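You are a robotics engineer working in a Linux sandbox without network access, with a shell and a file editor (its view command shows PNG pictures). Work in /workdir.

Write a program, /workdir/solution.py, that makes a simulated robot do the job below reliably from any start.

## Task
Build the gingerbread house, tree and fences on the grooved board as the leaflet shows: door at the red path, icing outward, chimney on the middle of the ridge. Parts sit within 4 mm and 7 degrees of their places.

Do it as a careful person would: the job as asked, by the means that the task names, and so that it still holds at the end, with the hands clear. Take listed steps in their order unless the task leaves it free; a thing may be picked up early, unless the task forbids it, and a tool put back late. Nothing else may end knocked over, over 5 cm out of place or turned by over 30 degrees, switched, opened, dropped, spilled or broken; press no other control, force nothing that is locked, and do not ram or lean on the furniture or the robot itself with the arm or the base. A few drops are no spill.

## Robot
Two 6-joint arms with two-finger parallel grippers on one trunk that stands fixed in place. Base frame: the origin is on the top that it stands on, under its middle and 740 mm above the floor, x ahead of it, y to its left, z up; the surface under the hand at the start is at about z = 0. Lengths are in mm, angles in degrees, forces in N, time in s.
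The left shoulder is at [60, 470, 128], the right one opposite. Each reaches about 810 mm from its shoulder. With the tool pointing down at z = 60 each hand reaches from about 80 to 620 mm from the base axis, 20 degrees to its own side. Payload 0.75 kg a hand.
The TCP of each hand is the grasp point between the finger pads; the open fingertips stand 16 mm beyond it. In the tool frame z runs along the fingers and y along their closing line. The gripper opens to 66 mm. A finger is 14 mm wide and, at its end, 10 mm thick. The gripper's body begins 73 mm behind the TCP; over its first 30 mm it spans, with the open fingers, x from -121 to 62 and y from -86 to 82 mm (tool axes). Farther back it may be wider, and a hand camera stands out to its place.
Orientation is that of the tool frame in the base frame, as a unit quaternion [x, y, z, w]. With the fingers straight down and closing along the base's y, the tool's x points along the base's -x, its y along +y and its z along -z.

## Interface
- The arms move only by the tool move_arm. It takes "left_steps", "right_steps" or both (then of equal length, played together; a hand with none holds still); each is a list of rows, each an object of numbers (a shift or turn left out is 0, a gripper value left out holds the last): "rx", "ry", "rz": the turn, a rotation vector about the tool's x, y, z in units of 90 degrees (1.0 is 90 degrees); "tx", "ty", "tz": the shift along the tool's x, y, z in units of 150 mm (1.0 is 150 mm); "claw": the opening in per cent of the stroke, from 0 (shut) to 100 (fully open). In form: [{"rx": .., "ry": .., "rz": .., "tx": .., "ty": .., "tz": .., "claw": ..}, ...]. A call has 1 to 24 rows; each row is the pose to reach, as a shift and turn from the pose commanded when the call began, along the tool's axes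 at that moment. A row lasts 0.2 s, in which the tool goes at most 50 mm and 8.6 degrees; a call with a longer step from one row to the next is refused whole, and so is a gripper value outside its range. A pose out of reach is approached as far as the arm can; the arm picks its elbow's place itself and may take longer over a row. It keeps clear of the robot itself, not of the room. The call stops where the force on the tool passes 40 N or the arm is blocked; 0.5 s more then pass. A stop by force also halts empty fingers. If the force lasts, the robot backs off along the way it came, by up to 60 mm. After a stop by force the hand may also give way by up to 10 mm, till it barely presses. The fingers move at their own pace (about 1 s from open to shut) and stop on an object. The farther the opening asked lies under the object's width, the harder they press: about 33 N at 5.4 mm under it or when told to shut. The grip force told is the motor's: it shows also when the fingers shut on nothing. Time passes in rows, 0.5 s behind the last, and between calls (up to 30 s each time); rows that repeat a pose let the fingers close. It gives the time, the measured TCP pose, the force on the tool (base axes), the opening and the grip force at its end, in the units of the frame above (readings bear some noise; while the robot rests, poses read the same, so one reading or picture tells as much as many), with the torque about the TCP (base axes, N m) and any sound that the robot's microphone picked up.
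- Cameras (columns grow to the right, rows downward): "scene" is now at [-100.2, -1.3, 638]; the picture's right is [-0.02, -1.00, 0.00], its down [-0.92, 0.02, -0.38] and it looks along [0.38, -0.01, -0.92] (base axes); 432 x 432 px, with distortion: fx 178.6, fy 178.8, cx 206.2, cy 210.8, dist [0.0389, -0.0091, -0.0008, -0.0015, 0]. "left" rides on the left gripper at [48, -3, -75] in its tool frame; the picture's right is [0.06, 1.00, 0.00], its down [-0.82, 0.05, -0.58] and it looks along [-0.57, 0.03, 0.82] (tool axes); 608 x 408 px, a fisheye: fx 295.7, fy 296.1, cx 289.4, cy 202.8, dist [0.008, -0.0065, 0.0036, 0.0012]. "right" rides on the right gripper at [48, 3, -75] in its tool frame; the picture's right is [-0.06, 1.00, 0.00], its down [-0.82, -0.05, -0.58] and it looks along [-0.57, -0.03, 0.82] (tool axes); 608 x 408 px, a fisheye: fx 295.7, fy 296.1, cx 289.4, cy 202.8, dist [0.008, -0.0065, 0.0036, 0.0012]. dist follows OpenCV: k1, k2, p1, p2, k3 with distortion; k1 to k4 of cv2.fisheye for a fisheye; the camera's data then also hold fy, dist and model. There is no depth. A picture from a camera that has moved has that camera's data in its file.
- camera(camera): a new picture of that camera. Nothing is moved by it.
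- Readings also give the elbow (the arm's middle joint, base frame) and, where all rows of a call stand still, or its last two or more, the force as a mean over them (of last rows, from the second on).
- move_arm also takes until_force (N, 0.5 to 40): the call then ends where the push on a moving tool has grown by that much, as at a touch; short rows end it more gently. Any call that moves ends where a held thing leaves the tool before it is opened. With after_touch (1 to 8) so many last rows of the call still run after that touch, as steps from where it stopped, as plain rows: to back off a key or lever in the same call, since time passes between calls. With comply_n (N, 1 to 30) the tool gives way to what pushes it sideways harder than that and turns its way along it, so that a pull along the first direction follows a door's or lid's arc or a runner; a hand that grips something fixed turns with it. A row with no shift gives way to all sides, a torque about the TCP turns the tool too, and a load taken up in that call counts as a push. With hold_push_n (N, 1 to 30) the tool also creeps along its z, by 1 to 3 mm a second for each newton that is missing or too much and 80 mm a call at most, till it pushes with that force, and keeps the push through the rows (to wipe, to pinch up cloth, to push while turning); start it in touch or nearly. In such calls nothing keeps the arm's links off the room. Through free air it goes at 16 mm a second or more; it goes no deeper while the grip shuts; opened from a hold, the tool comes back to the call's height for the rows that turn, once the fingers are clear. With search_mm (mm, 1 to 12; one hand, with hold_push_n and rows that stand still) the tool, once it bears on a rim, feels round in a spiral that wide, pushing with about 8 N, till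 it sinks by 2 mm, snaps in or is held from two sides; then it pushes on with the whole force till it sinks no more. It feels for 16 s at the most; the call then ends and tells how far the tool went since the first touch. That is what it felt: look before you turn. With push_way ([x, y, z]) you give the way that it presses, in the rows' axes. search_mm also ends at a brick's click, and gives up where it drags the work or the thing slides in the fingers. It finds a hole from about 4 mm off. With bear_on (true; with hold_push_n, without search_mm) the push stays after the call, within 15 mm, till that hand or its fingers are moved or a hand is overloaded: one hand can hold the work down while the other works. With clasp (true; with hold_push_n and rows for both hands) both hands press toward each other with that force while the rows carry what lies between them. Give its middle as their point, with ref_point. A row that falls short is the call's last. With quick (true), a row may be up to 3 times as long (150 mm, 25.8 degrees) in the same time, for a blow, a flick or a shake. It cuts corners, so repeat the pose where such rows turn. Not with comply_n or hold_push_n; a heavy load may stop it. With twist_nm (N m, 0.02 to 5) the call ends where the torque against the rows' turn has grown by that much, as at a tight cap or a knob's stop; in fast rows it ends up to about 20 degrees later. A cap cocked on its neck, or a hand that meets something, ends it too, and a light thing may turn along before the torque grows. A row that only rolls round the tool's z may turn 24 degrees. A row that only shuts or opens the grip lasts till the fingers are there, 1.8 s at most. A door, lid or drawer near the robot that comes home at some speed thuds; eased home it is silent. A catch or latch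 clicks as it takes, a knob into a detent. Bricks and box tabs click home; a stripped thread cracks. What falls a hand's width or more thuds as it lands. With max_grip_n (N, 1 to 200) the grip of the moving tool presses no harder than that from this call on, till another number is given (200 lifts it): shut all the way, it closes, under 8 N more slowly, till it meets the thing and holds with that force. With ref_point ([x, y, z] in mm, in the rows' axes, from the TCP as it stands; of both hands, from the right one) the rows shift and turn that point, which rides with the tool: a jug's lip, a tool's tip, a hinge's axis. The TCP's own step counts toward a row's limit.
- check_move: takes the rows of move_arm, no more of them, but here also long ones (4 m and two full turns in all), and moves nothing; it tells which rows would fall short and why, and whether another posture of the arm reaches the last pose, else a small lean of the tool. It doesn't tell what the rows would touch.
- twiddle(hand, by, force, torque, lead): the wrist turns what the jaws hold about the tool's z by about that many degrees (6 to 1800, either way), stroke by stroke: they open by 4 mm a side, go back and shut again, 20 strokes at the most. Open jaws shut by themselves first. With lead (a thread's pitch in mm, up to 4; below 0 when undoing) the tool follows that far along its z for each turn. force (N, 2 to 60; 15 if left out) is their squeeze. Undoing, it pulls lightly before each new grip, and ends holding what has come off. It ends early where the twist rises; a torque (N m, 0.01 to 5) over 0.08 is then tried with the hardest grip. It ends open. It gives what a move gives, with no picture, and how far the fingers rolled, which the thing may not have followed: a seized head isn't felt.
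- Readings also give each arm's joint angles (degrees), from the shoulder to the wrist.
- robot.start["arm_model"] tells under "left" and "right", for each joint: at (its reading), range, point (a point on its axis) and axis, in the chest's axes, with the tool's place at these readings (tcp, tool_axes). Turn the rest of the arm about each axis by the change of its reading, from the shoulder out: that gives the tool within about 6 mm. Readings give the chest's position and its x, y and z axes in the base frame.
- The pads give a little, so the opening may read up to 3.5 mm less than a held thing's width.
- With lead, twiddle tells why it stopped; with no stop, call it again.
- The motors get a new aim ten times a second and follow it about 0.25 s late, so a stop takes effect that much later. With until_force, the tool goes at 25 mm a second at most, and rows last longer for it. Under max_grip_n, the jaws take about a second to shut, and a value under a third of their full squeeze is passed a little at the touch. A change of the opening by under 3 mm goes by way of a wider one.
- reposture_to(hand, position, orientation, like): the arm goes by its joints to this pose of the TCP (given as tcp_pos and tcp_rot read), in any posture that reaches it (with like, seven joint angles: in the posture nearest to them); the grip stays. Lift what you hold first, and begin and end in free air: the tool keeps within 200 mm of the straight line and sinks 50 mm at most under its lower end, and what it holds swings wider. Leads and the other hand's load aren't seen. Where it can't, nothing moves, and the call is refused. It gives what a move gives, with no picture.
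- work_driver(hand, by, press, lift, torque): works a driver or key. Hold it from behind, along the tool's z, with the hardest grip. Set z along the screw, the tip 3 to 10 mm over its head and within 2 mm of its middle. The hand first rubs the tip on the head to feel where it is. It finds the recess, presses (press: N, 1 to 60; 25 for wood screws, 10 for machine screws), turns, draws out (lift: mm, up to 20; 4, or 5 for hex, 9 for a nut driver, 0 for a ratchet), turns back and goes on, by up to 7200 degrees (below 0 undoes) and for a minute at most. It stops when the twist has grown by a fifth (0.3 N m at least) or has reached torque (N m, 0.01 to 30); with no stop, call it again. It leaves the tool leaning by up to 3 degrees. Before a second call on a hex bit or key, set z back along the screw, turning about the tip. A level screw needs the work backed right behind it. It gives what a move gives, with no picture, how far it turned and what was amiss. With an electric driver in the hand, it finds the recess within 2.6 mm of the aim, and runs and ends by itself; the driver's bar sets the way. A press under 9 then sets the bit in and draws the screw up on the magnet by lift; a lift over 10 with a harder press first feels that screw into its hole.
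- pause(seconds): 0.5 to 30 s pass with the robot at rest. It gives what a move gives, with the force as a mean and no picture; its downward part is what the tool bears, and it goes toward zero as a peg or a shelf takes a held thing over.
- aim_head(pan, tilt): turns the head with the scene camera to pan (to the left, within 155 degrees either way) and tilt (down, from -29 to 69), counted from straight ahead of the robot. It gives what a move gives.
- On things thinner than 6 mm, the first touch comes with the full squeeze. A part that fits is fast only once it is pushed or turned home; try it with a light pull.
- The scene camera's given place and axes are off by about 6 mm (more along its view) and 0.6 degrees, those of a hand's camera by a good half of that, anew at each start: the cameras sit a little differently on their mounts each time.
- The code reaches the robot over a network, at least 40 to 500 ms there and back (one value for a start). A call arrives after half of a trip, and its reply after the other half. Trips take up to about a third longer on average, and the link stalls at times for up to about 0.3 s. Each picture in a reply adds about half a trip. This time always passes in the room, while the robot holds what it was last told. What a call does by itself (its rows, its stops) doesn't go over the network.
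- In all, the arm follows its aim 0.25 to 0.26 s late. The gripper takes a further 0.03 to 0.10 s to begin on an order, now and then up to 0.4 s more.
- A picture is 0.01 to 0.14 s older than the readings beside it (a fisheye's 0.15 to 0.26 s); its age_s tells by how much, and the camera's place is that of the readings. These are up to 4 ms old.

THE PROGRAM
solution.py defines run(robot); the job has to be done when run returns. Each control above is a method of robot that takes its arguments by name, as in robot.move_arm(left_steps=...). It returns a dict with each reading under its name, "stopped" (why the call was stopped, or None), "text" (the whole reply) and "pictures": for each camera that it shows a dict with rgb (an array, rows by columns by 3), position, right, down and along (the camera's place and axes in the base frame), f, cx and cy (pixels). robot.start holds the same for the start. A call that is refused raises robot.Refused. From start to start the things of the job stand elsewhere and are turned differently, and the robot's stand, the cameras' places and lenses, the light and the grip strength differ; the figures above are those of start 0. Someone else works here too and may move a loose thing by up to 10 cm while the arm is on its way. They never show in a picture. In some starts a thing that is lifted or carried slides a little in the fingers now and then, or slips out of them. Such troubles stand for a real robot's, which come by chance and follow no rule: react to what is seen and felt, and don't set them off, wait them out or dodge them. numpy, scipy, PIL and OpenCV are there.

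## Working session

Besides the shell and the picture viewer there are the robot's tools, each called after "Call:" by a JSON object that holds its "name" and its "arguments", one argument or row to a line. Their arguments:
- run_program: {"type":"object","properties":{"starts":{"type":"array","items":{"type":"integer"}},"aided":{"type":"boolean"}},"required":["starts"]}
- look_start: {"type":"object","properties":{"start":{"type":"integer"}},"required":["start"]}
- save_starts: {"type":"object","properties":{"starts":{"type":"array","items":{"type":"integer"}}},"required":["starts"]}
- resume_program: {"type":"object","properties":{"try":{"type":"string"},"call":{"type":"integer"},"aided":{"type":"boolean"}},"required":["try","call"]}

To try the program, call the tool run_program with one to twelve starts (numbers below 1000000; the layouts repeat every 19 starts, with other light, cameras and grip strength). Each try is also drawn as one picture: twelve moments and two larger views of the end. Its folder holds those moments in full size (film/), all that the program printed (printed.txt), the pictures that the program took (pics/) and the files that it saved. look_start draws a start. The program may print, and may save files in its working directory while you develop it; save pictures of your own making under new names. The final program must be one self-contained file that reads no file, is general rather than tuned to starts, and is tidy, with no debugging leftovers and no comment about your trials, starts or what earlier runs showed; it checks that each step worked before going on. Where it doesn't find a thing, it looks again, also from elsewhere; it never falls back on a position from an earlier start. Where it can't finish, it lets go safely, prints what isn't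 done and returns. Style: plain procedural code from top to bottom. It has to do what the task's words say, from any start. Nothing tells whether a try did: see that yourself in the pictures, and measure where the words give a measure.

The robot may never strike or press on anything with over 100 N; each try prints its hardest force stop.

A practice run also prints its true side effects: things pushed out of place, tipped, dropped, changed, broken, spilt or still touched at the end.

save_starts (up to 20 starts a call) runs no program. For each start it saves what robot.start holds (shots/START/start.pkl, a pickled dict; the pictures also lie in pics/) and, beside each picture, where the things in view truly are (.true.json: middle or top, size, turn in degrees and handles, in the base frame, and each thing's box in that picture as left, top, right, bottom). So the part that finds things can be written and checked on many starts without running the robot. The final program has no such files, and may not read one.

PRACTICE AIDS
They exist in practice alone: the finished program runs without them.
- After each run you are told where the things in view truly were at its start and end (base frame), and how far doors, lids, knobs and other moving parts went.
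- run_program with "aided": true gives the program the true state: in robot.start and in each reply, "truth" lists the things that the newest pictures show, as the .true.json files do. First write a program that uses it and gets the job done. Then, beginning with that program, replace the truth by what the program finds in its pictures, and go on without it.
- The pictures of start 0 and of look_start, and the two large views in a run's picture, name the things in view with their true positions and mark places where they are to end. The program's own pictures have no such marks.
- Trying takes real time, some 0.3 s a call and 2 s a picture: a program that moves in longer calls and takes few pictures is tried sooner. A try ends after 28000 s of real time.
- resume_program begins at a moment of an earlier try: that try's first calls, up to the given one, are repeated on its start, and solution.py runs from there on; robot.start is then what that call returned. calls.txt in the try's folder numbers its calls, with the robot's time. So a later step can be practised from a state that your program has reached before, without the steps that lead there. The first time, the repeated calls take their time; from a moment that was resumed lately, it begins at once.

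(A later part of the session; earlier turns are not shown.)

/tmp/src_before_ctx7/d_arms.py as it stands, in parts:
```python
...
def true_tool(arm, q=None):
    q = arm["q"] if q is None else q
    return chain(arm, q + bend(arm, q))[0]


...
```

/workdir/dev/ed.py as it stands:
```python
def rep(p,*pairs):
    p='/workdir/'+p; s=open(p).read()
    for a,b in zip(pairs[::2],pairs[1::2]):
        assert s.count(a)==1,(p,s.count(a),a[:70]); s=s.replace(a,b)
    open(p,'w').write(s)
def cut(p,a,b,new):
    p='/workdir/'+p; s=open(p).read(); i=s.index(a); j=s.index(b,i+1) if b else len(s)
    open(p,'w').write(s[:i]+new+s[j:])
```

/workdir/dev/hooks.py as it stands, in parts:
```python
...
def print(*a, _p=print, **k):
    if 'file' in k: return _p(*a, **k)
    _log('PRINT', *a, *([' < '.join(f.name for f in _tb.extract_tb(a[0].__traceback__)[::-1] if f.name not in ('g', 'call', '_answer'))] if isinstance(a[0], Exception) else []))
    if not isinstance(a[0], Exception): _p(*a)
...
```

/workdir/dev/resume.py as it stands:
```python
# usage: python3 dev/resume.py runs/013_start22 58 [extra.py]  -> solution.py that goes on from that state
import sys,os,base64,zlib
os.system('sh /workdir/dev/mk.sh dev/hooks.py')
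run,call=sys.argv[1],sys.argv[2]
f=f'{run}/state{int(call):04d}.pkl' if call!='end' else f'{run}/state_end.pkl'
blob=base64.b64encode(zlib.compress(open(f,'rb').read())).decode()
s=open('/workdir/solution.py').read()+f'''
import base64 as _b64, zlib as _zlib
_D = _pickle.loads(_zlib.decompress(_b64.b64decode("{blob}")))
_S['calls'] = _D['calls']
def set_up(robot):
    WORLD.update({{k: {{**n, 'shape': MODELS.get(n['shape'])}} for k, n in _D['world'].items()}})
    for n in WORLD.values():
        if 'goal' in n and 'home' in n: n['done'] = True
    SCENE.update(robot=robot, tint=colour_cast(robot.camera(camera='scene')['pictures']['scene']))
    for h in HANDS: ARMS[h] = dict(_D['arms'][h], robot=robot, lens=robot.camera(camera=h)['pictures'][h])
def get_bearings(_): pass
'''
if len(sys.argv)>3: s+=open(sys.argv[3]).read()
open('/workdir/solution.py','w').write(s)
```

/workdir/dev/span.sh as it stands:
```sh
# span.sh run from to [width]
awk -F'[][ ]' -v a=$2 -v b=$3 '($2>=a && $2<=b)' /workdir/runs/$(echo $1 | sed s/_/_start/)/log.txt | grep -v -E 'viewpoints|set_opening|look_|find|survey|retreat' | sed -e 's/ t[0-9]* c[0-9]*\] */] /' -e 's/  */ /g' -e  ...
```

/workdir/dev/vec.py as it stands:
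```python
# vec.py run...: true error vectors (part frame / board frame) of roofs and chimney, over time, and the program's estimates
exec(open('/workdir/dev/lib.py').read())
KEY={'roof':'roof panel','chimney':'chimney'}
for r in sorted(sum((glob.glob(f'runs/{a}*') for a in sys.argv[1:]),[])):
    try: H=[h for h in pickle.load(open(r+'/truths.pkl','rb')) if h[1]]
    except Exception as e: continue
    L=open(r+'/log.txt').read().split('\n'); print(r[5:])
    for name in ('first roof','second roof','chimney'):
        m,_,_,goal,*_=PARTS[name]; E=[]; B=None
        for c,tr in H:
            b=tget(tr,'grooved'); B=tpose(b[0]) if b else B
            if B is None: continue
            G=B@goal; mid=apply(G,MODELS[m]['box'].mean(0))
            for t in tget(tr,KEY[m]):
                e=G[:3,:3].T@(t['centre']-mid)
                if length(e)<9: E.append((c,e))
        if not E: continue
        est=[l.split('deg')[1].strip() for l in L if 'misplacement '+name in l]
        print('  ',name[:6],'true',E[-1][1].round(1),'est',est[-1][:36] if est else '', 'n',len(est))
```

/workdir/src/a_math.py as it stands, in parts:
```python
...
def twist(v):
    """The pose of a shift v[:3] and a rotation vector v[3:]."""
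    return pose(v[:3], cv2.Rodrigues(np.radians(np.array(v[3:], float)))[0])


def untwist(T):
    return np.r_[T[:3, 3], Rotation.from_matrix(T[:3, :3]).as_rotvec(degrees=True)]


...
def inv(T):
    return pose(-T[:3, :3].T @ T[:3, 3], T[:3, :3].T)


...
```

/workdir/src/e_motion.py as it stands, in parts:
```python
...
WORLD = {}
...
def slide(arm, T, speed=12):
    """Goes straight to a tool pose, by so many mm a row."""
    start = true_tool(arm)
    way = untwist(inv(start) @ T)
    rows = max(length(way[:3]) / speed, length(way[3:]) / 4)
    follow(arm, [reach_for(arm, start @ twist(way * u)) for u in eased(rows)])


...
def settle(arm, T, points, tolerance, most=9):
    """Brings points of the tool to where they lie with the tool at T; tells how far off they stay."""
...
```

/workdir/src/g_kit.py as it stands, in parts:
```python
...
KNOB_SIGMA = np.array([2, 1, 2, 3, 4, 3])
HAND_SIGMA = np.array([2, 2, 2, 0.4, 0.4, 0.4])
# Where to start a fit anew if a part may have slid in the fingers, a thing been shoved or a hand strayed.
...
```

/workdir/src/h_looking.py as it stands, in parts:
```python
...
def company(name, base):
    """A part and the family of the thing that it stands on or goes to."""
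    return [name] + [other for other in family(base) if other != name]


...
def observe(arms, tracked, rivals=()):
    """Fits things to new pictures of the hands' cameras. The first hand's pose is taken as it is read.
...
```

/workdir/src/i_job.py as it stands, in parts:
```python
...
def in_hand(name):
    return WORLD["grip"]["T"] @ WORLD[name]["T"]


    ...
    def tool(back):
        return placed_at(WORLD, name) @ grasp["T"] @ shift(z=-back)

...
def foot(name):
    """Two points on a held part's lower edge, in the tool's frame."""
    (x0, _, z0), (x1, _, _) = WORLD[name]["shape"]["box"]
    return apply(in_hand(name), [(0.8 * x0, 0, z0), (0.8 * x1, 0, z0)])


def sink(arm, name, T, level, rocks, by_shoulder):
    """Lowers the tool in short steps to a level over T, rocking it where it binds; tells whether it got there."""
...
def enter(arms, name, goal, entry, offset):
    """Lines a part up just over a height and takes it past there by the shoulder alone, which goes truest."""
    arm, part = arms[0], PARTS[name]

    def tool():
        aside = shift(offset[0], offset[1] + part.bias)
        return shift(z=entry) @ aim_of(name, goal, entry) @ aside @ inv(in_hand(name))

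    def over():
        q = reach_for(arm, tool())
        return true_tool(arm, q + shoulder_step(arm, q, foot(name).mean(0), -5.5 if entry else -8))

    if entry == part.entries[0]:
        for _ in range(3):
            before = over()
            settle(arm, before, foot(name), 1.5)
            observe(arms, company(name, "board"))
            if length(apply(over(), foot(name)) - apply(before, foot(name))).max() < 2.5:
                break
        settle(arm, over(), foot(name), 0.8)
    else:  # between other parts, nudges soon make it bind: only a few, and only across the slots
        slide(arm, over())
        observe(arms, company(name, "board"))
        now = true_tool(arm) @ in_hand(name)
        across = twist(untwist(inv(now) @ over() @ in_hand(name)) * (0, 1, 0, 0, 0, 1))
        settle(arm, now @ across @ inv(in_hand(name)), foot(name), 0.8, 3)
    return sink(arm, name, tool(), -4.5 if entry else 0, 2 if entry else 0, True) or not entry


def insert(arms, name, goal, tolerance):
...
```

View /tmp/m.png

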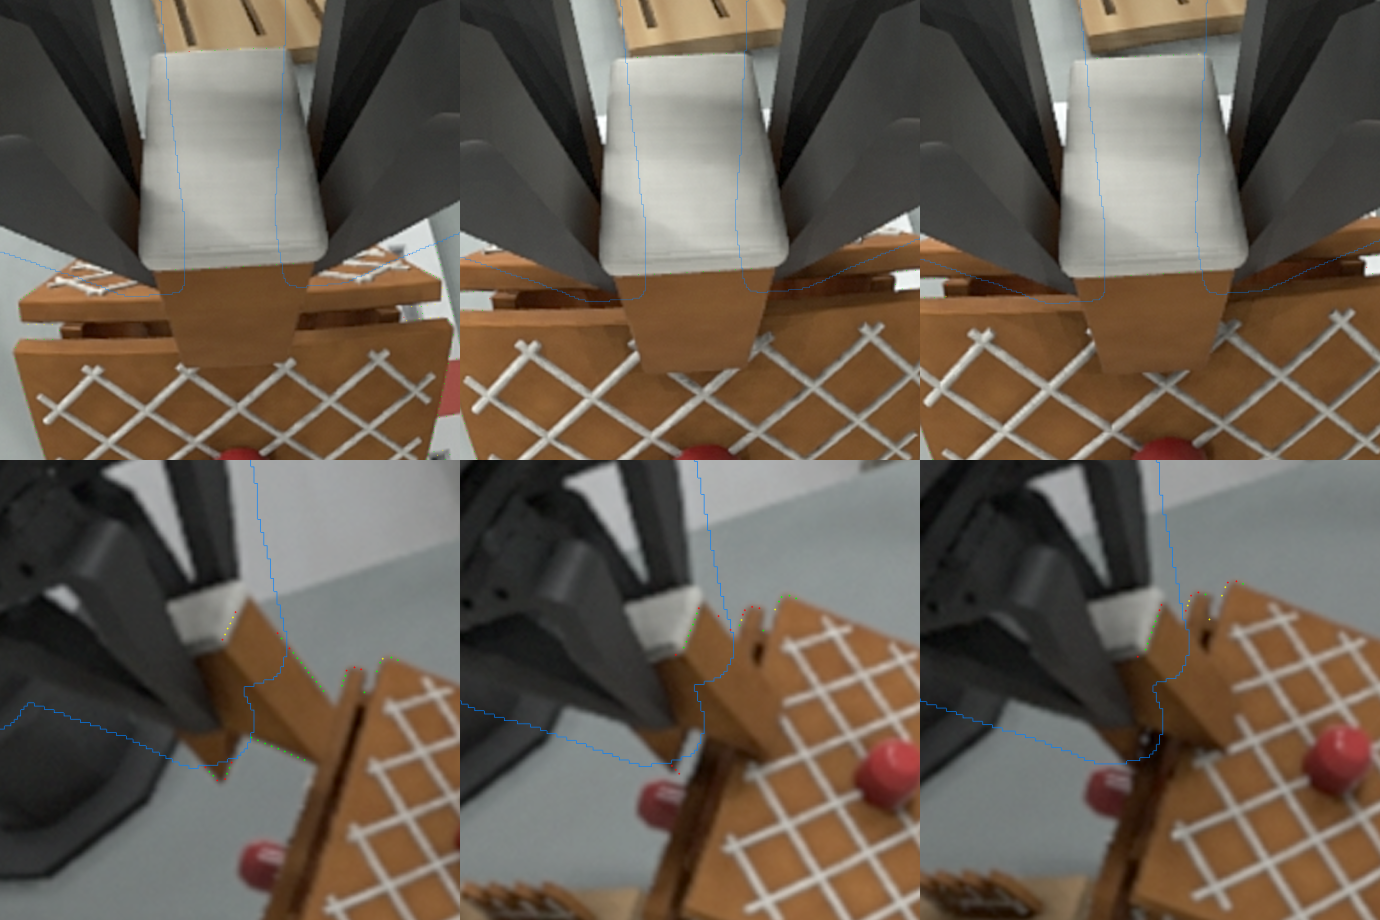

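```bash
cd /workdir; python3 - <<'E'
exec(open('dev/ed.py').read())
p='src/i_job.py'
cut(p,"    else:  # between other parts",'    return sink(arm, name, tool(), -4.5','''    else:
        slide(arm, over())
        if any(offset):  # between other parts, nudges soon make it bind: only after a miss, and only across the slots
            observe(arms, company(name, "board"))
            now = true_tool(arm) @ in_hand(name)
            across = twist(untwist(inv(now) @ over() @ in_hand(name)) * (0, 1, 0, 0, 0, 1))
            settle(arm, now @ across @ inv(in_hand(name)), foot(name), 0.8, 3)
''')
rep(p,'''    observe(arms, company(name, "board"))
    tolerances''','''    observe(arms, company(name, "board"))
    WORLD["grip"]["sigma"] = MEASURED_GRIP_SIGMA
    tolerances''')
rep('src/g_kit.py',"HAND_SIGMA =","MEASURED_GRIP_SIGMA = np.array([0.8, 0.6, 0.8, 1, 0.9, 0.7])\nHAND_SIGMA =")
E
cat > dev/x_stop.py <<'E'
_bi = build_in
def build_in(name):
    if name == 'lower tree': raise SystemError('stop')
    return _bi(name)
ATTEMPTS = 2
E
python3 dev/resume.py runs/017_start45 287 dev/x_stop.py
```

```text
(no output)
```

Call:
{"name": "resume_program", "arguments": {
  "try": "017_start45",
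  "call": 287,
  "aided": true
}}

```text
start 45: the program ran to its end; ended at 998 s after 163 calls; force stops 0; side effects: none; picture: runs/023_start45/film.png
truly, at the start (base frame, mm): grooved white board middle [277.0, -52.0, 10.0], turned 91.0 degrees; gingerbread gable with the door middle [330.0, 265.0, 76.0], turned -79.0 degrees; gingerbread gable with the window middle [385.0, 276.0, 76.0], turned -79.0 degrees; gingerbread side wall middle [220.0, 243.0, 34.0], turned -79.0 degrees; gingerbread roof panel middle [349.0, -300.0, 53.0], turned -89.0 degrees; gingerbread fence middle [248.0, -279.0, 31.0], turned -89.0 degrees; gingerbread side wall middle [275.0, 254.0, 34.0], turned -79.0 degrees; gingerbread roof panel middle [411.0, -299.0, 53.0], turned -89.0 degrees; gingerbread fence middle [249.0, -379.0, 31.0], turned -89.0 degrees; lower half of the tree middle [298.0, -278.0, 41.0], turned -89.0 degrees; upper half of the tree middle [299.0, -378.0, 53.0], turned -89.0 degrees; gingerbread chimney middle [388.0, -463.0, 27.0], turned -21.0 degrees; wall rack middle [303.0, 259.0, 9.0], turned -79.0 degrees; green staff t-shirt middle [557.0, 93.0, 44.0]; roof rack middle [333.0, -328.0, 9.0], turned -89.0 degrees; gingerbread house leaflet middle [581.0, -294.0, 133.0], turned -86.0 degrees
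truly, at the end (base frame, mm): grooved white board middle [277.0, -52.0, 10.0], turned 91.0 degrees; gingerbread gable with the door middle [298.0, -91.0, 76.0], turned 91.0 degrees; gingerbread gable with the window middle [208.0, -92.0, 76.0], turned -89.0 degrees; gingerbread side wall middle [252.0, -50.0, 48.0], turned -179.0 degrees; gingerbread roof panel middle [253.0, -132.0, 114.0], turned 1.0 degrees; gingerbread fence middle [248.0, -279.0, 31.0], turned -89.0 degrees; gingerbread side wall middle [253.0, -133.0, 48.0], turned 1.0 degrees; gingerbread roof panel middle [253.0, -51.0, 114.0], turned -179.0 degrees; gingerbread fence middle [249.0, -379.0, 31.0], turned -89.0 degrees; lower half of the tree middle [298.0, -278.0, 41.0], turned -89.0 degrees; upper half of the tree middle [299.0, -378.0, 53.0], turned -89.0 degrees; gingerbread chimney middle [253.0, -92.0, 162.0], turned 91.0 degrees; roof rack middle [332.0, -328.0, 9.0], turned -89.0 degrees; green staff t-shirt middle [557.0, 93.0, 44.0]; wall rack middle [302.0, 259.0, 9.0], turned -79.0 degrees; gingerbread house leaflet middle [581.0, -294.0, 133.0], turned -86.0 degrees
CRASH SystemError('stop')
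```

```bash
cd /workdir; sh dev/span.sh 023_45 300 700 150 | sed -E 's/OK x([0-9]+) [lr+]* /x\1 /; s/ bo [0-9].*\|/ |/' | grep -E 'sink|mispl|let_go|press|PRINT| (sewa|ch) ' | head -60; python3 dev/vec.py 023
```

```text
[306] fit#3 x1 sewa 79/80 |   grip[ 2. 0.2 4.3 0. -0.9 -0. ]
[309] fit#4 x1 sewa 109/114 |   grip[-0.6 0.1 -0.6 -0.2 0.7 -0.2]
[312] fit#5 x1 sewa 85/87 |   grip[-0.1 0.1 0.1 -0.2 0.1 -0.1]
[316] sink left second wall -> True [ 0.5 0.1 -6. 0. -0.2 0.1] rocks 0
[318] sink left second wall -> True [-1.1 -1. -4.2 -0.5 0.1 0. ] rocks 0
[324] sink left second wall -> True [0. 0.4 0.7 0.2 0.2 0.1] rocks 0
[326] fit#6 x1 sewa 53/55 |   grip[-0.3 -0.1 0.4 -0.1 -0.1 0.1]
[326] misplacement second wall 0.7 mm 0.3 deg [-0.6 0.5 -0.1 0.1 0.3 -0.2] drift [-0.1 -0.4 -0.4]
[326] let_go left second wall
[331] fit#7 x1 sewa 79/86 |  second wall[-0. -0.3 -0.2 0.3 -0.1 -0.5] 
[331] misplacement second wall 0.7 mm 0.8 deg [-0.8 0.2 -0.1 0.3 0.2 -0.7] drift [-0. -0.4 -0.4]
[361] sink right first roof -> True [-1.1 0.3 0.1 0.8 -0.5 -0. ] rocks 0
[363] misplacement first roof 0.8 mm 0.8 deg [-0.3 0.4 0.2 0.6 -0.6 -0.1] drift [-0.8 0.3 0. ]
[363] let_go right first roof
[368] misplacement first roof 0.9 mm 0.8 deg [-0.4 1.1 0.6 0.8 -0.2 0.2] drift [-0. 0.4 0.2]
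[392] sink right second roof -> False [-0.7 -2.5 0.3 -0.9 0.2 0. ] rocks 0
[394] misplacement second roof 1.7 mm 0.8 deg [-0. -2.2 0.3 -0.7 0.3 0.1] drift [-0.7 0.2 -0.7]
[403] sink right second roof -> True [-0.8 -0.3 0.5 -0.1 0.1 -0.2] rocks 0
[405] misplacement second roof 0.5 mm 0.3 deg [ 0. 0.2 0.4 -0. 0.3 -0.1] drift [-1. 0. -0.8]
[405] let_go right second roof
[410] misplacement second roof 0.6 mm 0.6 deg [-0.5 0.9 0.4 0.5 0.3 0.2] drift [-0.5 -0. -0.8]
[417] fit#25 x3 ch 121/131 | chimney spot[ 0. -3.8 0.6 0. -0. 3.4]
[419] fit#26 x1 ch 56/65 | chimney spot[-0.6 1.5 1.6 -0.1 -0.1 0.4]
[422] fit#27 x1 ch 56/65 | chimney spot[ 0.8 -1. 1. 0. -0. -0.2]
[424] fit#28 x1 ch 56/65 | chimney spot[ 0.1 -0.2 0.5 -0. -0. 0.1]
[433] fit#29 x1 ch 73/80 |   grip[-0.2 0.5 -1.2 0.3 -0.6 0.1]
[436] fit#30 x1 ch 43/47 |   grip[ 0. -0. -0. 0. -0.1 -0.1]
[439] fit#31 x1 ch 23/25 |   grip[-0.1 0. 0.2 0. -0.2 -0.1]
[443] sink right chimney -> True [-1.2 -0.2 0.2 0.3 0.6 0. ] rocks 0
[445] fit#32 x1 ch 24/24 |   grip[-0.1 0. 0.1 0. -0.1 -0.1]
[445] misplacement chimney 1.1 mm 0.8 deg [-1.4 -0.3 0.3 0.2 0.8 0.1] drift [-0.2 -0.1 -0.3]
[445] let_go right chimney
[450] fit#33 x1 ch 76/80 |  chimney[ 0.3 0.2 0.2 0. -0.4 -0.4] 
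[450] misplacement chimney 1.8 mm 0.5 deg [-1.1 -1.2 0.7 0.2 0.4 -0.3] drift [-0.1 1.1 -0.6]
[450] PRINT CRASH SystemError('stop')
023_start45
   first  true [-0.4  0.9  1.4] est [-0.4  1.1  0.6  0.8 -0.2  0.2] drif n 2
   second true [-1.  -0.5  0.2] est [-0.5  0.9  0.4  0.5  0.3  0.2] drif n 3
   chimne true [ 0.4 -0.3  0.3] est [-1.1 -1.2  0.7  0.2  0.4 -0.3] drif n 2
```

```bash
cd /workdir && ls && wc -l src/*.py && sh dev/mk.sh dev/hooks.py && python3 -c "import ast;ast.parse(open('solution.py').read());print('ok')" && cat dev/hooks.py && cat dev/mk.sh
```

```text
dev
pics
runs
shots
solution.py
src
start0
  118 src/a_math.py
  207 src/b_models.py
  329 src/c_vision.py
  107 src/d_arms.py
  162 src/e_motion.py
  368 src/f_planning.py
   54 src/g_kit.py
  215 src/h_looking.py
  484 src/i_job.py
 2044 total
ok
# ---- development logging (not part of the final program)
import time as _time, pickle as _pickle, os as _os, traceback as _tb
_LOG = open('log.txt', 'w'); _S = dict(t=0.0, n=0, calls=0, truth=None, t0=_time.process_time())
np.set_printoptions(suppress=True, linewidth=200, precision=1)
def _log(*a):
    print('[%d t%.0f c%.0f]' % (_S['calls'], _S['t'], _time.process_time() - _S['t0']), *a, file=_LOG, flush=True)
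def _light(nodes):
    return {k: {**{a: b for a, b in n.items() if a != 'shape'}, 'shape': next((m for m, s in MODELS.items() if s is n['shape']), None)} for k, n in nodes.items()}
class _Robot:
    def __init__(s, r): s.r, s.start, s.Refused = r, r.start, r.Refused
    def __getattr__(s, k):
        def call(**kw):
            rep = getattr(s.r, k)(**kw); _S['calls'] += 1; _S['t'] = rep.get('t', _S['t'])
            if k == 'camera': _S.setdefault('pics', []).append(_S['calls'])
            if rep.get('truth'): _S['truth'] = rep['truth']; _S.setdefault('truths', []).append((_S['calls'], rep['truth']))
            if rep.get('stopped'): _log('STOPPED', rep['stopped'], '|', rep['text'][:300].replace('\n', ' '))
            elif k != 'camera':
                extra = [l for l in rep['text'].split('\n') if any(w in l.lower() for w in ('sound', 'thud', 'short', 'crack', 'click', 'slid', 'slip'))]
                if extra:
                    _log('TEXT', extra); _pickle.dump(dict(kw=kw, rep={a: b for a, b in rep.items() if a != 'pictures'}, arms={h: {k: v for k, v in x.items() if k not in ('robot', 'lens')} for h, x in ARMS.items()}), open('text%04d.pkl' % _S['calls'], 'wb'))
            return rep
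        return call
def _wrap(name, show=None, before=True):
    f = globals()[name]
    def g(*a, **k):
        args = ' '.join(x['hand'] if isinstance(x, dict) and 'side' in x else x for x in a if isinstance(x, str) or isinstance(x, dict) and 'side' in x)
        if before: _log(name, args)
        try: r = f(*a, **k)
        except Trouble as e:
            if not getattr(e, 'logged', 0): _log('TROUBLE in', name, args, ':', e); e.logged = 1
            raise
        if show: _log(' ', name, args, '->', show(r, *a))
        return r
    globals()[name] = g
_best_fit, _fit = best_fit, fit
def fit(*a, **k):
    r = _fit(*a, **k); _S.setdefault('fits', []).append(r); return r
def best_fit(views, tracked, *a, **k):
    _S['n'] += 1; _S['fits'] = []; r = None
    try:
        r = _best_fit(views, tracked, *a, **k); return r
    finally:
        n = r or _S['fits'][0]
        moved = {k: untwist(inv(WORLD[k]['T']) @ n[k]['T']) for k in n if k in WORLD and (k in ('grip', 'left', 'right') or k.endswith('spot') or k == tracked[0])}
        _log('  fit#%d' % _S['n'], 'OK' if r else 'FAIL', 'x%d' % len(_S['fits']), '+'.join(v[0] for v in views), ' '.join('%s %d/%d' % (''.join(w[:2] for w in k.split()), n[k]['matched'], n[k]['shown']) for k in tracked),
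             '|', ' '.join('%s%s' % (k, v) for k, v in moved.items() if abs(v).max() > 0.05))
        _pickle.dump(dict(before=_light(WORLD), after=_light(n), tracked=tracked, truth=_S['truth'], calls=dict(zip(views, _S['pics'][-len(views):])),
                          ranges={k: cv2.imencode('.png', v['range'].astype('u2'))[1] for k, v in views.items()}, tints={h: a['tint'] for h, a in ARMS.items()}), open('fit%03d.pkl' % _S['n'], 'wb'))
for _n in ('pick', 'hand_over', 'place', 'look_closely', 'calibrate', 'let_go', 'retreat', 'recover', 'find', 'check_on', 'check_grip', 'inspect', 'give_up', 'unseat', 'press_home'):
    if _n in globals(): _wrap(_n)
_wrap('survey', lambda r, names: ' '.join('%s %s %.0f' % (n, placed_at(WORLD, n)[:2, 3].round(), heading(placed_at(WORLD, n))) for n in names), False)
_wrap('adjust', lambda r, *a: 'misfit %.2f board %s %.1f' % (r[1], r[0][:2, 3], heading(r[0])), False)
_mis = misplacement
def misplacement(n):
    r = _mis(n); s = '%s %.1f mm %.1f deg %s drift %s' % (n, *r, offset_of(n), untwist(inv(placed_at(WORLD, 'board') @ nearest_goal(n)) @ aim_of(n, nearest_goal(n)))[:3])
    if s != _S.get('mis'): _log('  misplacement', s)
    _S['mis'] = s
    return r
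_wrap('viewpoints', lambda r, *a: [(round(float(e), 2), round(float(c), 1)) for e, c, q in r[:3]], False)
_wrap('plan_carry', lambda r, *a: '%s cost %.1f %s tcp %s z %s' % (r['hand'], r['cost'], 'goal' if 'goal' in r else 'relay', r['grasp']['T'][:3, 3], r['grasp']['T'][:3, 2]), False)
_settle = settle
def settle(*a):
    c = _S['calls']; r = _settle(*a)
    if _S['calls'] > c: _log('    settle %.1f in %d' % (r, _S['calls'] - c))
    return r
_rock = rock
def rock(arm): _S['rocks'] = _S.get('rocks', 0) + 1; _rock(arm)
_wrap('sink', lambda r, arm, n, T, *a: '%s %s rocks %d' % (r, untwist(inv(T @ in_hand(n)) @ true_tool(arm) @ in_hand(n)), _S.pop('rocks', 0)), False)
_wrap('watch_place', lambda r, *a: len(r), False)
_wrap('set_opening', lambda r, arm, o: '%.1f reads %.1f' % (o, arm['opening']), False)
def print(*a, _p=print, **k):
    if 'file' in k: return _p(*a, **k)
    _log('PRINT', *a, *([' < '.join(f.name for f in _tb.extract_tb(a[0].__traceback__)[::-1] if f.name not in ('g', 'call', '_answer'))] if isinstance(a[0], Exception) else []))
    if not isinstance(a[0], Exception): _p(*a)
_carry_on = carry_on
def carry_on(name, *a):
    _pickle.dump(dict(world=_light(WORLD), arms={h: {k: v for k, v in x.items() if k not in ('robot', 'lens')} for h, x in ARMS.items()}, calls=_S['calls']), open('state%04d.pkl' % _S['calls'], 'wb'))
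    return _carry_on(name, *a)
_run = run
def run(robot):
    try: _run(_Robot(robot)); _S['r'] = robot.camera(camera='scene'); _S.setdefault('truths', []).append((_S['calls'] + 1, _S['r'].get('truth')))
    except Exception as e:
        _log('CRASH', repr(e), ' < '.join('%s:%d' % (f.name, f.lineno) for f in _tb.extract_tb(e.__traceback__)[::-1] if f.name != 'g')); print('CRASH', repr(e))
        _pickle.dump(dict(world=_light(WORLD), arms={h: {k: v for k, v in x.items() if k not in ('robot', 'lens')} for h, x in ARMS.items()}, calls=_S['calls']), open('state_end.pkl', 'wb'))
    _log('END', *(a['errors'][:6] for h, a in ARMS.items())); _pickle.dump(_S.get('truths'), open('truths.pkl', 'wb'))
cd /workdir; (for f in src/*.py; do cat $f; echo; echo; done; [ -n "$1" ] && cat $1) > solution.py
```

```bash
cd /workdir && cat src/i_job.py
```

```text
# ---------------------------------------------------------------- handling the parts

FINGERTIPS = np.array([(0, 0, 16.0), (0, 0, 0)])
ATTEMPTS = 6
OFFSETS = ((0, 0), (0, 0.3), (0.9, 0.9), (-0.9, -0.7))  # where a part is tried, along and across its slot
RELEASES = collections.Counter()


def holder():
    return ARMS[WORLD["grip"]["parent"]] if "grip" in WORLD else None


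def in_hand(name):
    return WORLD["grip"]["T"] @ WORLD[name]["T"]


def stand_off(arm, T, opening):
    """A posture a hand's width short of a tool pose, from which to look before going on."""
    inward, cloud = unit((arm["shoulder"] - T[:3, 3]) * (1, 1, 0)), surroundings(arm)
    for rise, pull in ((80, 0), (80, 40), (60, 80), (45, 0), (45, 50), (30, 100), (20, 0), (20, 40)):
        q = joints_for(arm, shift(*inward * pull + (0, 0, rise)) @ T)
        if leeway(q) > 2 and arm_room(arm, q, opening, cloud) > 20:
            return q
    return reach_for(arm, T)


def retreat(arm):
    """Leaves a tight spot: upward with a part, else back along the fingers."""
    for _ in range(5):
        T = true_tool(arm)
        T = shift(z=22) @ T if arm is holder() else T @ shift(z=-22)
        if arm_room(arm, arm["q"], arm["opening"], surroundings(arm)) > 14 or leeway(joints_for(arm, T)) < 0:
            break
        slide(arm, T)


def draw_back(name, T):
    """How far a hand at T must draw back for its fingertips to be clear of a part."""
    P = apply(inv(T) @ placed_at(WORLD, name), WORLD[name]["shape"]["points"])
    return max(DRAW_BACK, FINGER_Z[-1] + 8 - P[abs(P[:, 0]) < 8, 2].min(initial=0))


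def play_at(arm, T, width):
    """By how much the fingers have room to open at a tool pose."""
    cloud = surroundings(arm)
    return next((play for play in (PLAY, 13) if grasp_room(T, width + play, cloud) > 3), LEAST_PLAY)


def let_go(arm, name, width):
    """Opens the fingers as wide as there is room for, and draws them back."""
    T = true_tool(arm)
    send(arm, [arm["q"] + slack(arm, arm["q"])[0]])
    set_opening(arm, width + play_at(arm, T, width))
    slide(arm, T @ shift(z=-draw_back(name, T)), 8)


def grip(arm, name, grasp, play=PLAY):
    """Lines the hand up with a part by its own camera and shuts it there."""
    opening, tracked = grasp["width"] + play, company(name, lineage(WORLD, name)[-1])

    def tool(back):
        return placed_at(WORLD, name) @ grasp["T"] @ shift(z=-back)

    clear = draw_back(name, tool(0))
    if not holder():
        travel(arm, stand_off(arm, tool(clear), STROKE), opening)
        observe([arm], tracked)
    travel(arm, reach_for(arm, tool(clear)), opening)
    observe([arm], tracked)
    settle(arm, tool(clear), FINGERTIPS, 2.5)
    slide(arm, tool(0), 10)
    if settle(arm, tool(0), FINGERTIPS, 1.3) > 4:
        raise Trouble(f"the fingers can't get at the {name}")
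    off = untwist(inv(true_tool(arm)) @ tool(0))
    set_opening(arm, 0)
    if not -5 < arm["opening"] - grasp["width"] < 2.5:
        set_opening(arm, opening)
        raise Trouble(f"the fingers missed the {name}")
    sigma = KNOB_SIGMA if grasp["width"] == 2 * KNOB_RADIUS else GRIP_SIGMA
    return {"grip": dict(node(twist(off * (sigma > 1.5)), arm["hand"], None, sigma), width=grasp["width"],
                         opening=arm["opening"]),
            name: node(inv(grasp["T"]), "grip", WORLD[name]["shape"])}


def pick(arm, name, grasp):
    lift = PARTS[name].clear if WORLD[name]["parent"] == "board" else 30
    go_to_rest(ARMS[arm["other"]])
    WORLD.update(grip(arm, name, grasp))
    slide(arm, shift(z=lift) @ true_tool(arm), 8)


def facing_cost(arm, T):
    """Ranks viewpoints that are near, quickly reached and face a plate at T."""
    def cost(postures, stands, cameras):
        facing = abs(unit(cameras[:, :3, 3] - T[:3, 3]) @ T[:3, 1])
        return 10 * (1 - facing) + stands[:, 2] / 50 + abs(postures - arm["q"]).max(1) / 40
    return cost


def check_grip(arm, name):
    """Lets the free hand look how a part sits in the fingers."""
    other = ARMS[arm["other"]]
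    choices = viewpoints(other, WORLD, [name], arm["hand"], surroundings(other), arm_boxes(arm, arm["q"], arm["opening"]),
                         facing_cost(other, placed_at(WORLD, name)), 8)
    observe([other, arm] if move_to_view(other, choices) else [arm], [name])


def hand_over(giver, name, grasp, place):
    taker, width = ARMS[giver["other"]], WORLD["grip"]["width"]
    go_to_rest(taker)
    travel(giver, reach_for(giver, place @ inv(in_hand(name))))
    check_grip(giver, name)
    WORLD.update(grip(taker, name, grasp))
    let_go(giver, name, width)
    retreat(giver)
    go_to_rest(giver)


def aim_of(name, goal, height=0):
    """Where a part belongs, going by where its guides really stand at that height, or else at its middle."""
    board = placed_at(WORLD, "board")
    point = apply(goal, (0, 0, height or WORLD[name]["shape"]["box"][:, 2].mean()))
    drifts = [apply(WORLD[guide]["T"] @ inv(PARTS[guide].goal), point) - point
              for guide in PARTS[name].guides if WORLD[guide]["parent"] == "board"]
    return board @ shift(*np.mean(drifts or [np.zeros(3)], 0).clip(-2, 2)) @ goal


def nearest_goal(name):
    return min(goals_of(name), key=lambda goal: gap(placed_at(WORLD, "board") @ goal, placed_at(WORLD, name))[1])


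def offset_of(name):
    """How a part is shifted and turned against its place."""
    return untwist(inv(aim_of(name, nearest_goal(name))) @ placed_at(WORLD, name))


def misplacement(name):
    """By how many mm a part's middle and by how many degrees it is off its place."""
    middle = shift(*WORLD[name]["shape"]["box"].mean(0))
    return gap(middle, twist(offset_of(name)) @ middle)


def is_caught(name):
    """Whether a part is so deep in the slots of others that it stays there, and would drag them along if lifted."""
    off = offset_of(name)
    return PARTS[name].entries[-1] > CAUGHT > off[2] and length(off[:2]) < 10 and length(off[3:]) < 15


def watch_place(arm, name, goal):
    """Brings the other hand's camera to where it sees the part go in; gives the arms that can look."""
    other, part, width = ARMS[arm["other"]], PARTS[name], WORLD["grip"]["width"]
    heights = (0, min(part.entries[-1], 28) + 8, part.clear)
    tools = [shift(z=height) @ aim_of(name, goal) @ inv(in_hand(name)) for height in heights]
    postures = [joints_for(arm, T) for T in tools + [tools[0] @ shift(z=-DRAW_BACK)]]
    points = np.vstack([apply(T @ in_hand(name), WORLD[name]["shape"]["points"]) for T in tools])
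    cloud = np.vstack([surroundings(other), np.insert(points, 3, 0, 1), *(arm_cloud(arm, q, width) for q in postures)])
    nodes, boxes = {**WORLD, arm["hand"]: node(tools[1])}, arm_boxes(arm, postures[1], width)
    for margin in (35, 22):
        if move_to_view(other, viewpoints(other, nodes, company(name, "board"), "board", cloud, boxes,
                                          facing_cost(other, aim_of(name, goal)), 14, margin)):
            return [arm, other]
    go_to_rest(other)
    return [arm]


def foot(name):
    """Two points on a held part's lower edge, in the tool's frame."""
    (x0, _, z0), (x1, _, _) = WORLD[name]["shape"]["box"]
    return apply(in_hand(name), [(0.8 * x0, 0, z0), (0.8 * x1, 0, z0)])


def sink(arm, name, T, level, rocks, by_shoulder):
    """Lowers the tool in short steps to a level over T, rocking it where it binds; tells whether it got there."""
    def height():
        return true_tool(arm)[2, 3] - T[2, 3]

    while height() > level + 1.2 and rocks >= 0:
        start = height()
        drop = min(7, start - level + 2)
        if by_shoulder:
            step_joints(arm, shoulder_step(arm, arm["q"], foot(name).mean(0), drop))
        else:
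            slide(arm, shift(z=start - drop) @ T, 4)
        if start - height() < 0.4 * drop:
            rocks -= 1
            if rocks >= 0:
                rock(arm)
    return height() < level + 1.2


def enter(arms, name, goal, entry, offset):
    """Lines a part up just over a height and takes it past there by the shoulder alone, which goes truest."""
    arm, part = arms[0], PARTS[name]

    def tool():
        aside = shift(offset[0], offset[1] + part.bias)
        return shift(z=entry) @ aim_of(name, goal, entry) @ aside @ inv(in_hand(name))

    def over():
        q = reach_for(arm, tool())
        return true_tool(arm, q + shoulder_step(arm, q, foot(name).mean(0), -5.5 if entry else -8))

    if entry == part.entries[0]:
        for _ in range(3):
            before = over()
            settle(arm, before, foot(name), 1.5)
            observe(arms, company(name, "board"))
            if length(apply(over(), foot(name)) - apply(before, foot(name))).max() < 2.5:
                break
        settle(arm, over(), foot(name), 0.8)
    else:
        slide(arm, over())
        if any(offset):  # between other parts, nudges soon make it bind: only after a miss, and only across the slots
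            observe(arms, company(name, "board"))
            now = true_tool(arm) @ in_hand(name)
            across = twist(untwist(inv(now) @ over() @ in_hand(name)) * (0, 1, 0, 0, 0, 1))
            settle(arm, now @ across @ inv(in_hand(name)), foot(name), 0.8, 3)
    return sink(arm, name, tool(), -4.5 if entry else 0, 2 if entry else 0, True) or not entry


def insert(arms, name, goal, tolerance):
    """Brings a part from over its place down into it; tells whether it is to be let go there."""
    arm, part = arms[0], PARTS[name]

    def tool(height):
        return shift(z=height) @ aim_of(name, goal) @ inv(in_hand(name))

    settle(arm, tool(part.clear), foot(name), 2.5)
    if all(any(enter(arms, name, goal, entry, offset) for offset in OFFSETS) for entry in part.entries):
        if part.entries[-1]:
            sink(arm, name, tool(0), 0, 2, False)
        observe(arms, company(name, "board"))
        distance, angle = misplacement(name)
        if is_caught(name) or distance < tolerance and angle < 4:
            return True
    slide(arm, shift(z=tool(part.clear)[2, 3] - true_tool(arm)[2, 3]) @ true_tool(arm), 8)
    observe(arms, company(name, "board"))
    return False


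def leave(arm, name):
    """Lets a part go on the board, and notes how it was held."""
    T, grasp = inv(placed_at(WORLD, "board")) @ placed_at(WORLD, name), dict(T=inv(in_hand(name)))
    grasp["width"] = WORLD.pop("grip")["width"]
    WORLD[name] = dict(node(T, "board", WORLD[name]["shape"], SETTLING_SIGMA), hand=arm["hand"], grasp=grasp)
    RELEASES[name] += 1
    let_go(arm, name, grasp["width"])


def confirm(arms, name):
    """Looks how a part has come to rest on the board or in its rack; one let go too high in slots may have sunk."""
    off = offset_of(name)
    shares = np.arange(0, off[2] - 2.5, 5) / off[2] if is_caught(name) else []
    sunk = [{name: dict(WORLD[name], T=WORLD[name]["T"] @ inv(twist(off)) @ twist(off * share))} for share in shares]
    observe(arms, company(name, WORLD[name]["parent"]), sunk)
    if WORLD[name]["matched"] >= 15:
        distance, angle = misplacement(name)
        WORLD[name].update(home=WORLD[name]["T"], sigma=SEATED_SIGMA,
                           done=distance < min(2.5 + 0.3 * RELEASES[name], 3.8) and angle < 5)


def place(arm, name, goal):
    """Takes a held part over its place, puts it in and lets go."""
    def tool():
        return shift(z=PARTS[name].clear) @ aim_of(name, goal) @ inv(in_hand(name))

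    go_to_rest(ARMS[arm["other"]])
    travel(arm, stand_off(arm, tool(), arm["opening"]))
    arms = watch_place(arm, name, goal)
    observe(arms, company(name, "board"))
    travel(arm, reach_for(arm, tool()))
    observe(arms, company(name, "board"))
    WORLD["grip"]["sigma"] = MEASURED_GRIP_SIGMA
    tolerances = (2.8,) * 3 if PARTS[name].entries[-1] else (1.6, 2, 2.4, 2.8)  # what is laid on stays as it is laid
    if not any(insert(arms, name, goal, tolerance) for tolerance in tolerances):
        raise Trouble(f"the {name} does not go into its place")
    leave(arm, name)
    confirm(arms[::-1], name)


def press_home(name):
    """Takes hold again of a part that sticks in its slots, and works it down from there."""
    arm, grasp, goal = ARMS[WORLD[name]["hand"]], WORLD[name]["grasp"], nearest_goal(name)
    WORLD.update(grip(arm, name, grasp, play_at(arm, placed_at(WORLD, name) @ grasp["T"], grasp["width"])))
    arms = watch_place(arm, name, goal)
    observe(arms, company(name, "board"))
    T = aim_of(name, goal) @ inv(in_hand(name))
    slide(arm, shift(z=offset_of(name)[2] + 2) @ T)
    sink(arm, name, T, 0, 2, False)
    observe(arms, company(name, "board"))
    leave(arm, name)
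    confirm(arms[::-1], name)


def is_home(name):
    return WORLD[name].get("done", False)


def is_covered(name):
    return any(WORLD[other]["parent"] == "board" for other in PARTS[name].cover)


def check_on(name):
    """Looks at a part on the board or in a rack from up to three sides; if none shows it, it is lost."""
    arm, base, used = free_arm_near(name), WORLD[name]["parent"], []
    go_to_rest(ARMS[arm["other"]])

    def cost(postures, stands, cameras):
        fresh = length(cameras[:, None, :3, 3] - np.reshape(used, (-1, 3))).min(1, initial=np.inf) > 120
        return np.where(fresh, facing_cost(arm, placed_at(WORLD, name))(postures, stands, cameras), np.inf)

    for _ in range(3):
        with contextlib.suppress(Unseen):
            aim_camera(arm, name, cost)
            used.append((true_tool(arm) @ camera_mount(arm))[:3, 3])
            confirm([arm], name)
        if "home" in WORLD[name]:
            return
    WORLD.update(set_down(name, NOWHERE))


def carry_on(name):
    """Takes the next step that brings a part to its place."""
    arm, goals, base = holder(), goals_of(name), WORLD[name]["parent"]
    if doubt("board"):
        return find("board")
    if base == name + " spot" and (doubt(name) or placed_at(WORLD, name)[2, 3] < -100):
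        return find(name)
    if base in RACKS and doubt(base):
        return find(base)
    if base in ("board", *RACKS) and "home" not in WORLD[name]:
        return check_on(name)
    if base == "board" and is_caught(name):
        return press_home(name)
    holding = arm and (arm["hand"], dict(T=inv(in_hand(name)), width=WORLD["grip"]["width"], cost=0, least=0.5))
    plan = plan_carry(name, make_grasps(PARTS[name].model), [placed_at(WORLD, "board") @ goal for goal in goals],
                      PARTS[name].clear, holding)
    if not arm:
        pick(ARMS[plan["hand"]], name, plan["grasp"])
    elif "goal" in plan:
        place(arm, name, goals[plan["goal"]])
    else:
        hand_over(arm, name, plan["taken"], plan["meeting"])


def build_in(name):
    for _ in range(14):
        if is_home(name) or "home" in WORLD[name] and is_covered(name):
            return
        carry_on(name)
    raise Trouble(f"the {name} does not get to its place")


# ---------------------------------------------------------------- the job


def set_up(robot):
    SCENE.update(robot=robot, tint=colour_cast(robot.start["pictures"]["scene"]))
    WORLD["scene eye"] = node(camera_pose(robot.start["pictures"]["scene"]))
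    shapes = {**{name: name for name in LOOSE}, **{name: part.model for name, part in PARTS.items()}}
    for name, kind in shapes.items():
        WORLD[name] = node(NOWHERE, None, MODELS[kind])
        WORLD.update(set_down(name, NOWHERE))
    for name, part in PARTS.items():
        if part.rack:
            WORLD[name] = dict(node(shift(*part.slot), part.rack, MODELS[part.model], SEATED_SIGMA), home=shift(*part.slot))
    for hand in HANDS:
        ARMS[hand] = make_arm(robot, hand)
    take_readings(robot.start, HANDS)
    for arm in ARMS.values():
        take_control(arm)
        glide(arm, rest_posture(arm))


def get_bearings(_):
    survey(LOOSE)
    find("board")
    calibrate()
    survey(RACKS)
    for rack in RACKS:
        find(rack)
    survey(("heap", "leaflet", "chimney"))
    with contextlib.suppress(Unseen):
        find("chimney")


def unseat(name):
    """Takes it as open again where exactly a part stands in its slot."""
    WORLD[name].pop("home", None)
    WORLD[name].update(sigma=2 * SETTLING_SIGMA, done=False)


def clear_hands():
    """Gets both arms out of tight spots and back to rest; a part that is caught in its slots stays there."""
    for name in filter(is_caught, held_by("grip")):
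        leave(holder(), name)
    for arm in sorted(ARMS.values(), key=lambda arm: arm is holder()):
        if arm["shut"] and arm is not holder():
            set_opening(arm, arm["opening"] + LEAST_PLAY)
        retreat(arm)
        take_control(arm)
    for arm in sorted(ARMS.values(), key=lambda arm: arm is holder()):
        go_to_rest(arm)


def recover(name):
    """Gets the hands clear after a trouble, and looks where things are now."""
    if holder():
        set_opening(holder(), 0)
        if holder()["opening"] < WORLD["grip"]["opening"] - 3:
            del WORLD["grip"]
            WORLD.update(set_down(name, NOWHERE))
    clear_hands()
    for thing in LOOSE:
        if WORLD[thing]["parent"] == thing + " spot":
            WORLD[thing + " spot"]["doubt"] = max(doubt(thing), STALE)
    survey([thing for thing in LOOSE if WORLD[thing]["parent"] == thing + " spot"])
    if holder():
        check_grip(holder(), name)
    elif name in PARTS and WORLD[name]["parent"] in ("board", *RACKS):
        unseat(name)


def persist(step, name):
    """Runs a step, and after a trouble anew, a few times."""
    for attempt in range(ATTEMPTS):
        DICE["spread"] = 0.4 * attempt
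        try:
            if attempt:
                recover(name)
            return step(name)
        except (Trouble, SCENE["robot"].Refused) as trouble:
            print(trouble)
    raise Trouble(f"giving up after {ATTEMPTS} attempts")


def inspect(_):
    """Looks at the finished work with each hand; what does not show where it belongs is no longer taken as home."""
    counts = dict.fromkeys(PARTS, 0)
    for arm in ARMS.values():
        go_to_rest(ARMS[arm["other"]])
        aim_camera(arm, "board", lambda postures, stands, cameras: abs(stands[:, 1] - 46) / 5 + abs(stands[:, 2] - 360) / 20)
        WORLD.update(refind(arm, "board", LOOSE_SIGMA))
        counts = {name: count + np.array([WORLD[name]["matched"], WORLD[name]["shown"]]) for name, count in counts.items()}
    for name, (matched, shown) in counts.items():
        if matched + 5 < 0.6 * shown:
            unseat(name)


def give_up():
    """Sets down what is held on a free spot of the table and gets the hands clear."""
    clear_hands()
    arm = holder()
    if arm:
        name = held_by(arm["hand"])[0]
        T = true_tool(arm)
        T = shift(z=2 - apply(placed_at(WORLD, name), WORLD[name]["shape"]["points"])[:, 2].min()) @ T
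        tools = [shift(x, y) @ shift(*-T[:2, 3]) @ T for x in range(150, 500, 40) for y in range(-500, 501, 40)]
        cloud = thing_cloud([name])
        T = max((T for T in tools if leeway(joints_for(arm, T)) > 5), key=lambda T: length(cloud[:, :2] - T[:2, 3]).min())
        travel(arm, stand_off(arm, T, arm["opening"]))
        slide(arm, T, 8)
        WORLD[name] = node(placed_at(WORLD, name), None, WORLD[name]["shape"])
        let_go(arm, name, WORLD.pop("grip")["width"])
        go_to_rest(arm)


def run(robot):
    try:
        set_up(robot)
        persist(get_bearings, "board")
        for _ in range(3):
            for name in PARTS:
                persist(build_in, name)
            persist(inspect, "board")
            if all(map(is_home, PARTS)):
                break
        persist(lambda _: [go_to_rest(arm) for arm in ARMS.values()], "board")
    except (Trouble, robot.Refused) as trouble:
        print(trouble)
        with contextlib.suppress(Trouble, robot.Refused):
            give_up()
    undone = [name for name in PARTS if not is_home(name)]
    print("Not done: " + ", ".join(undone) if undone else "All parts are in their places.")
```

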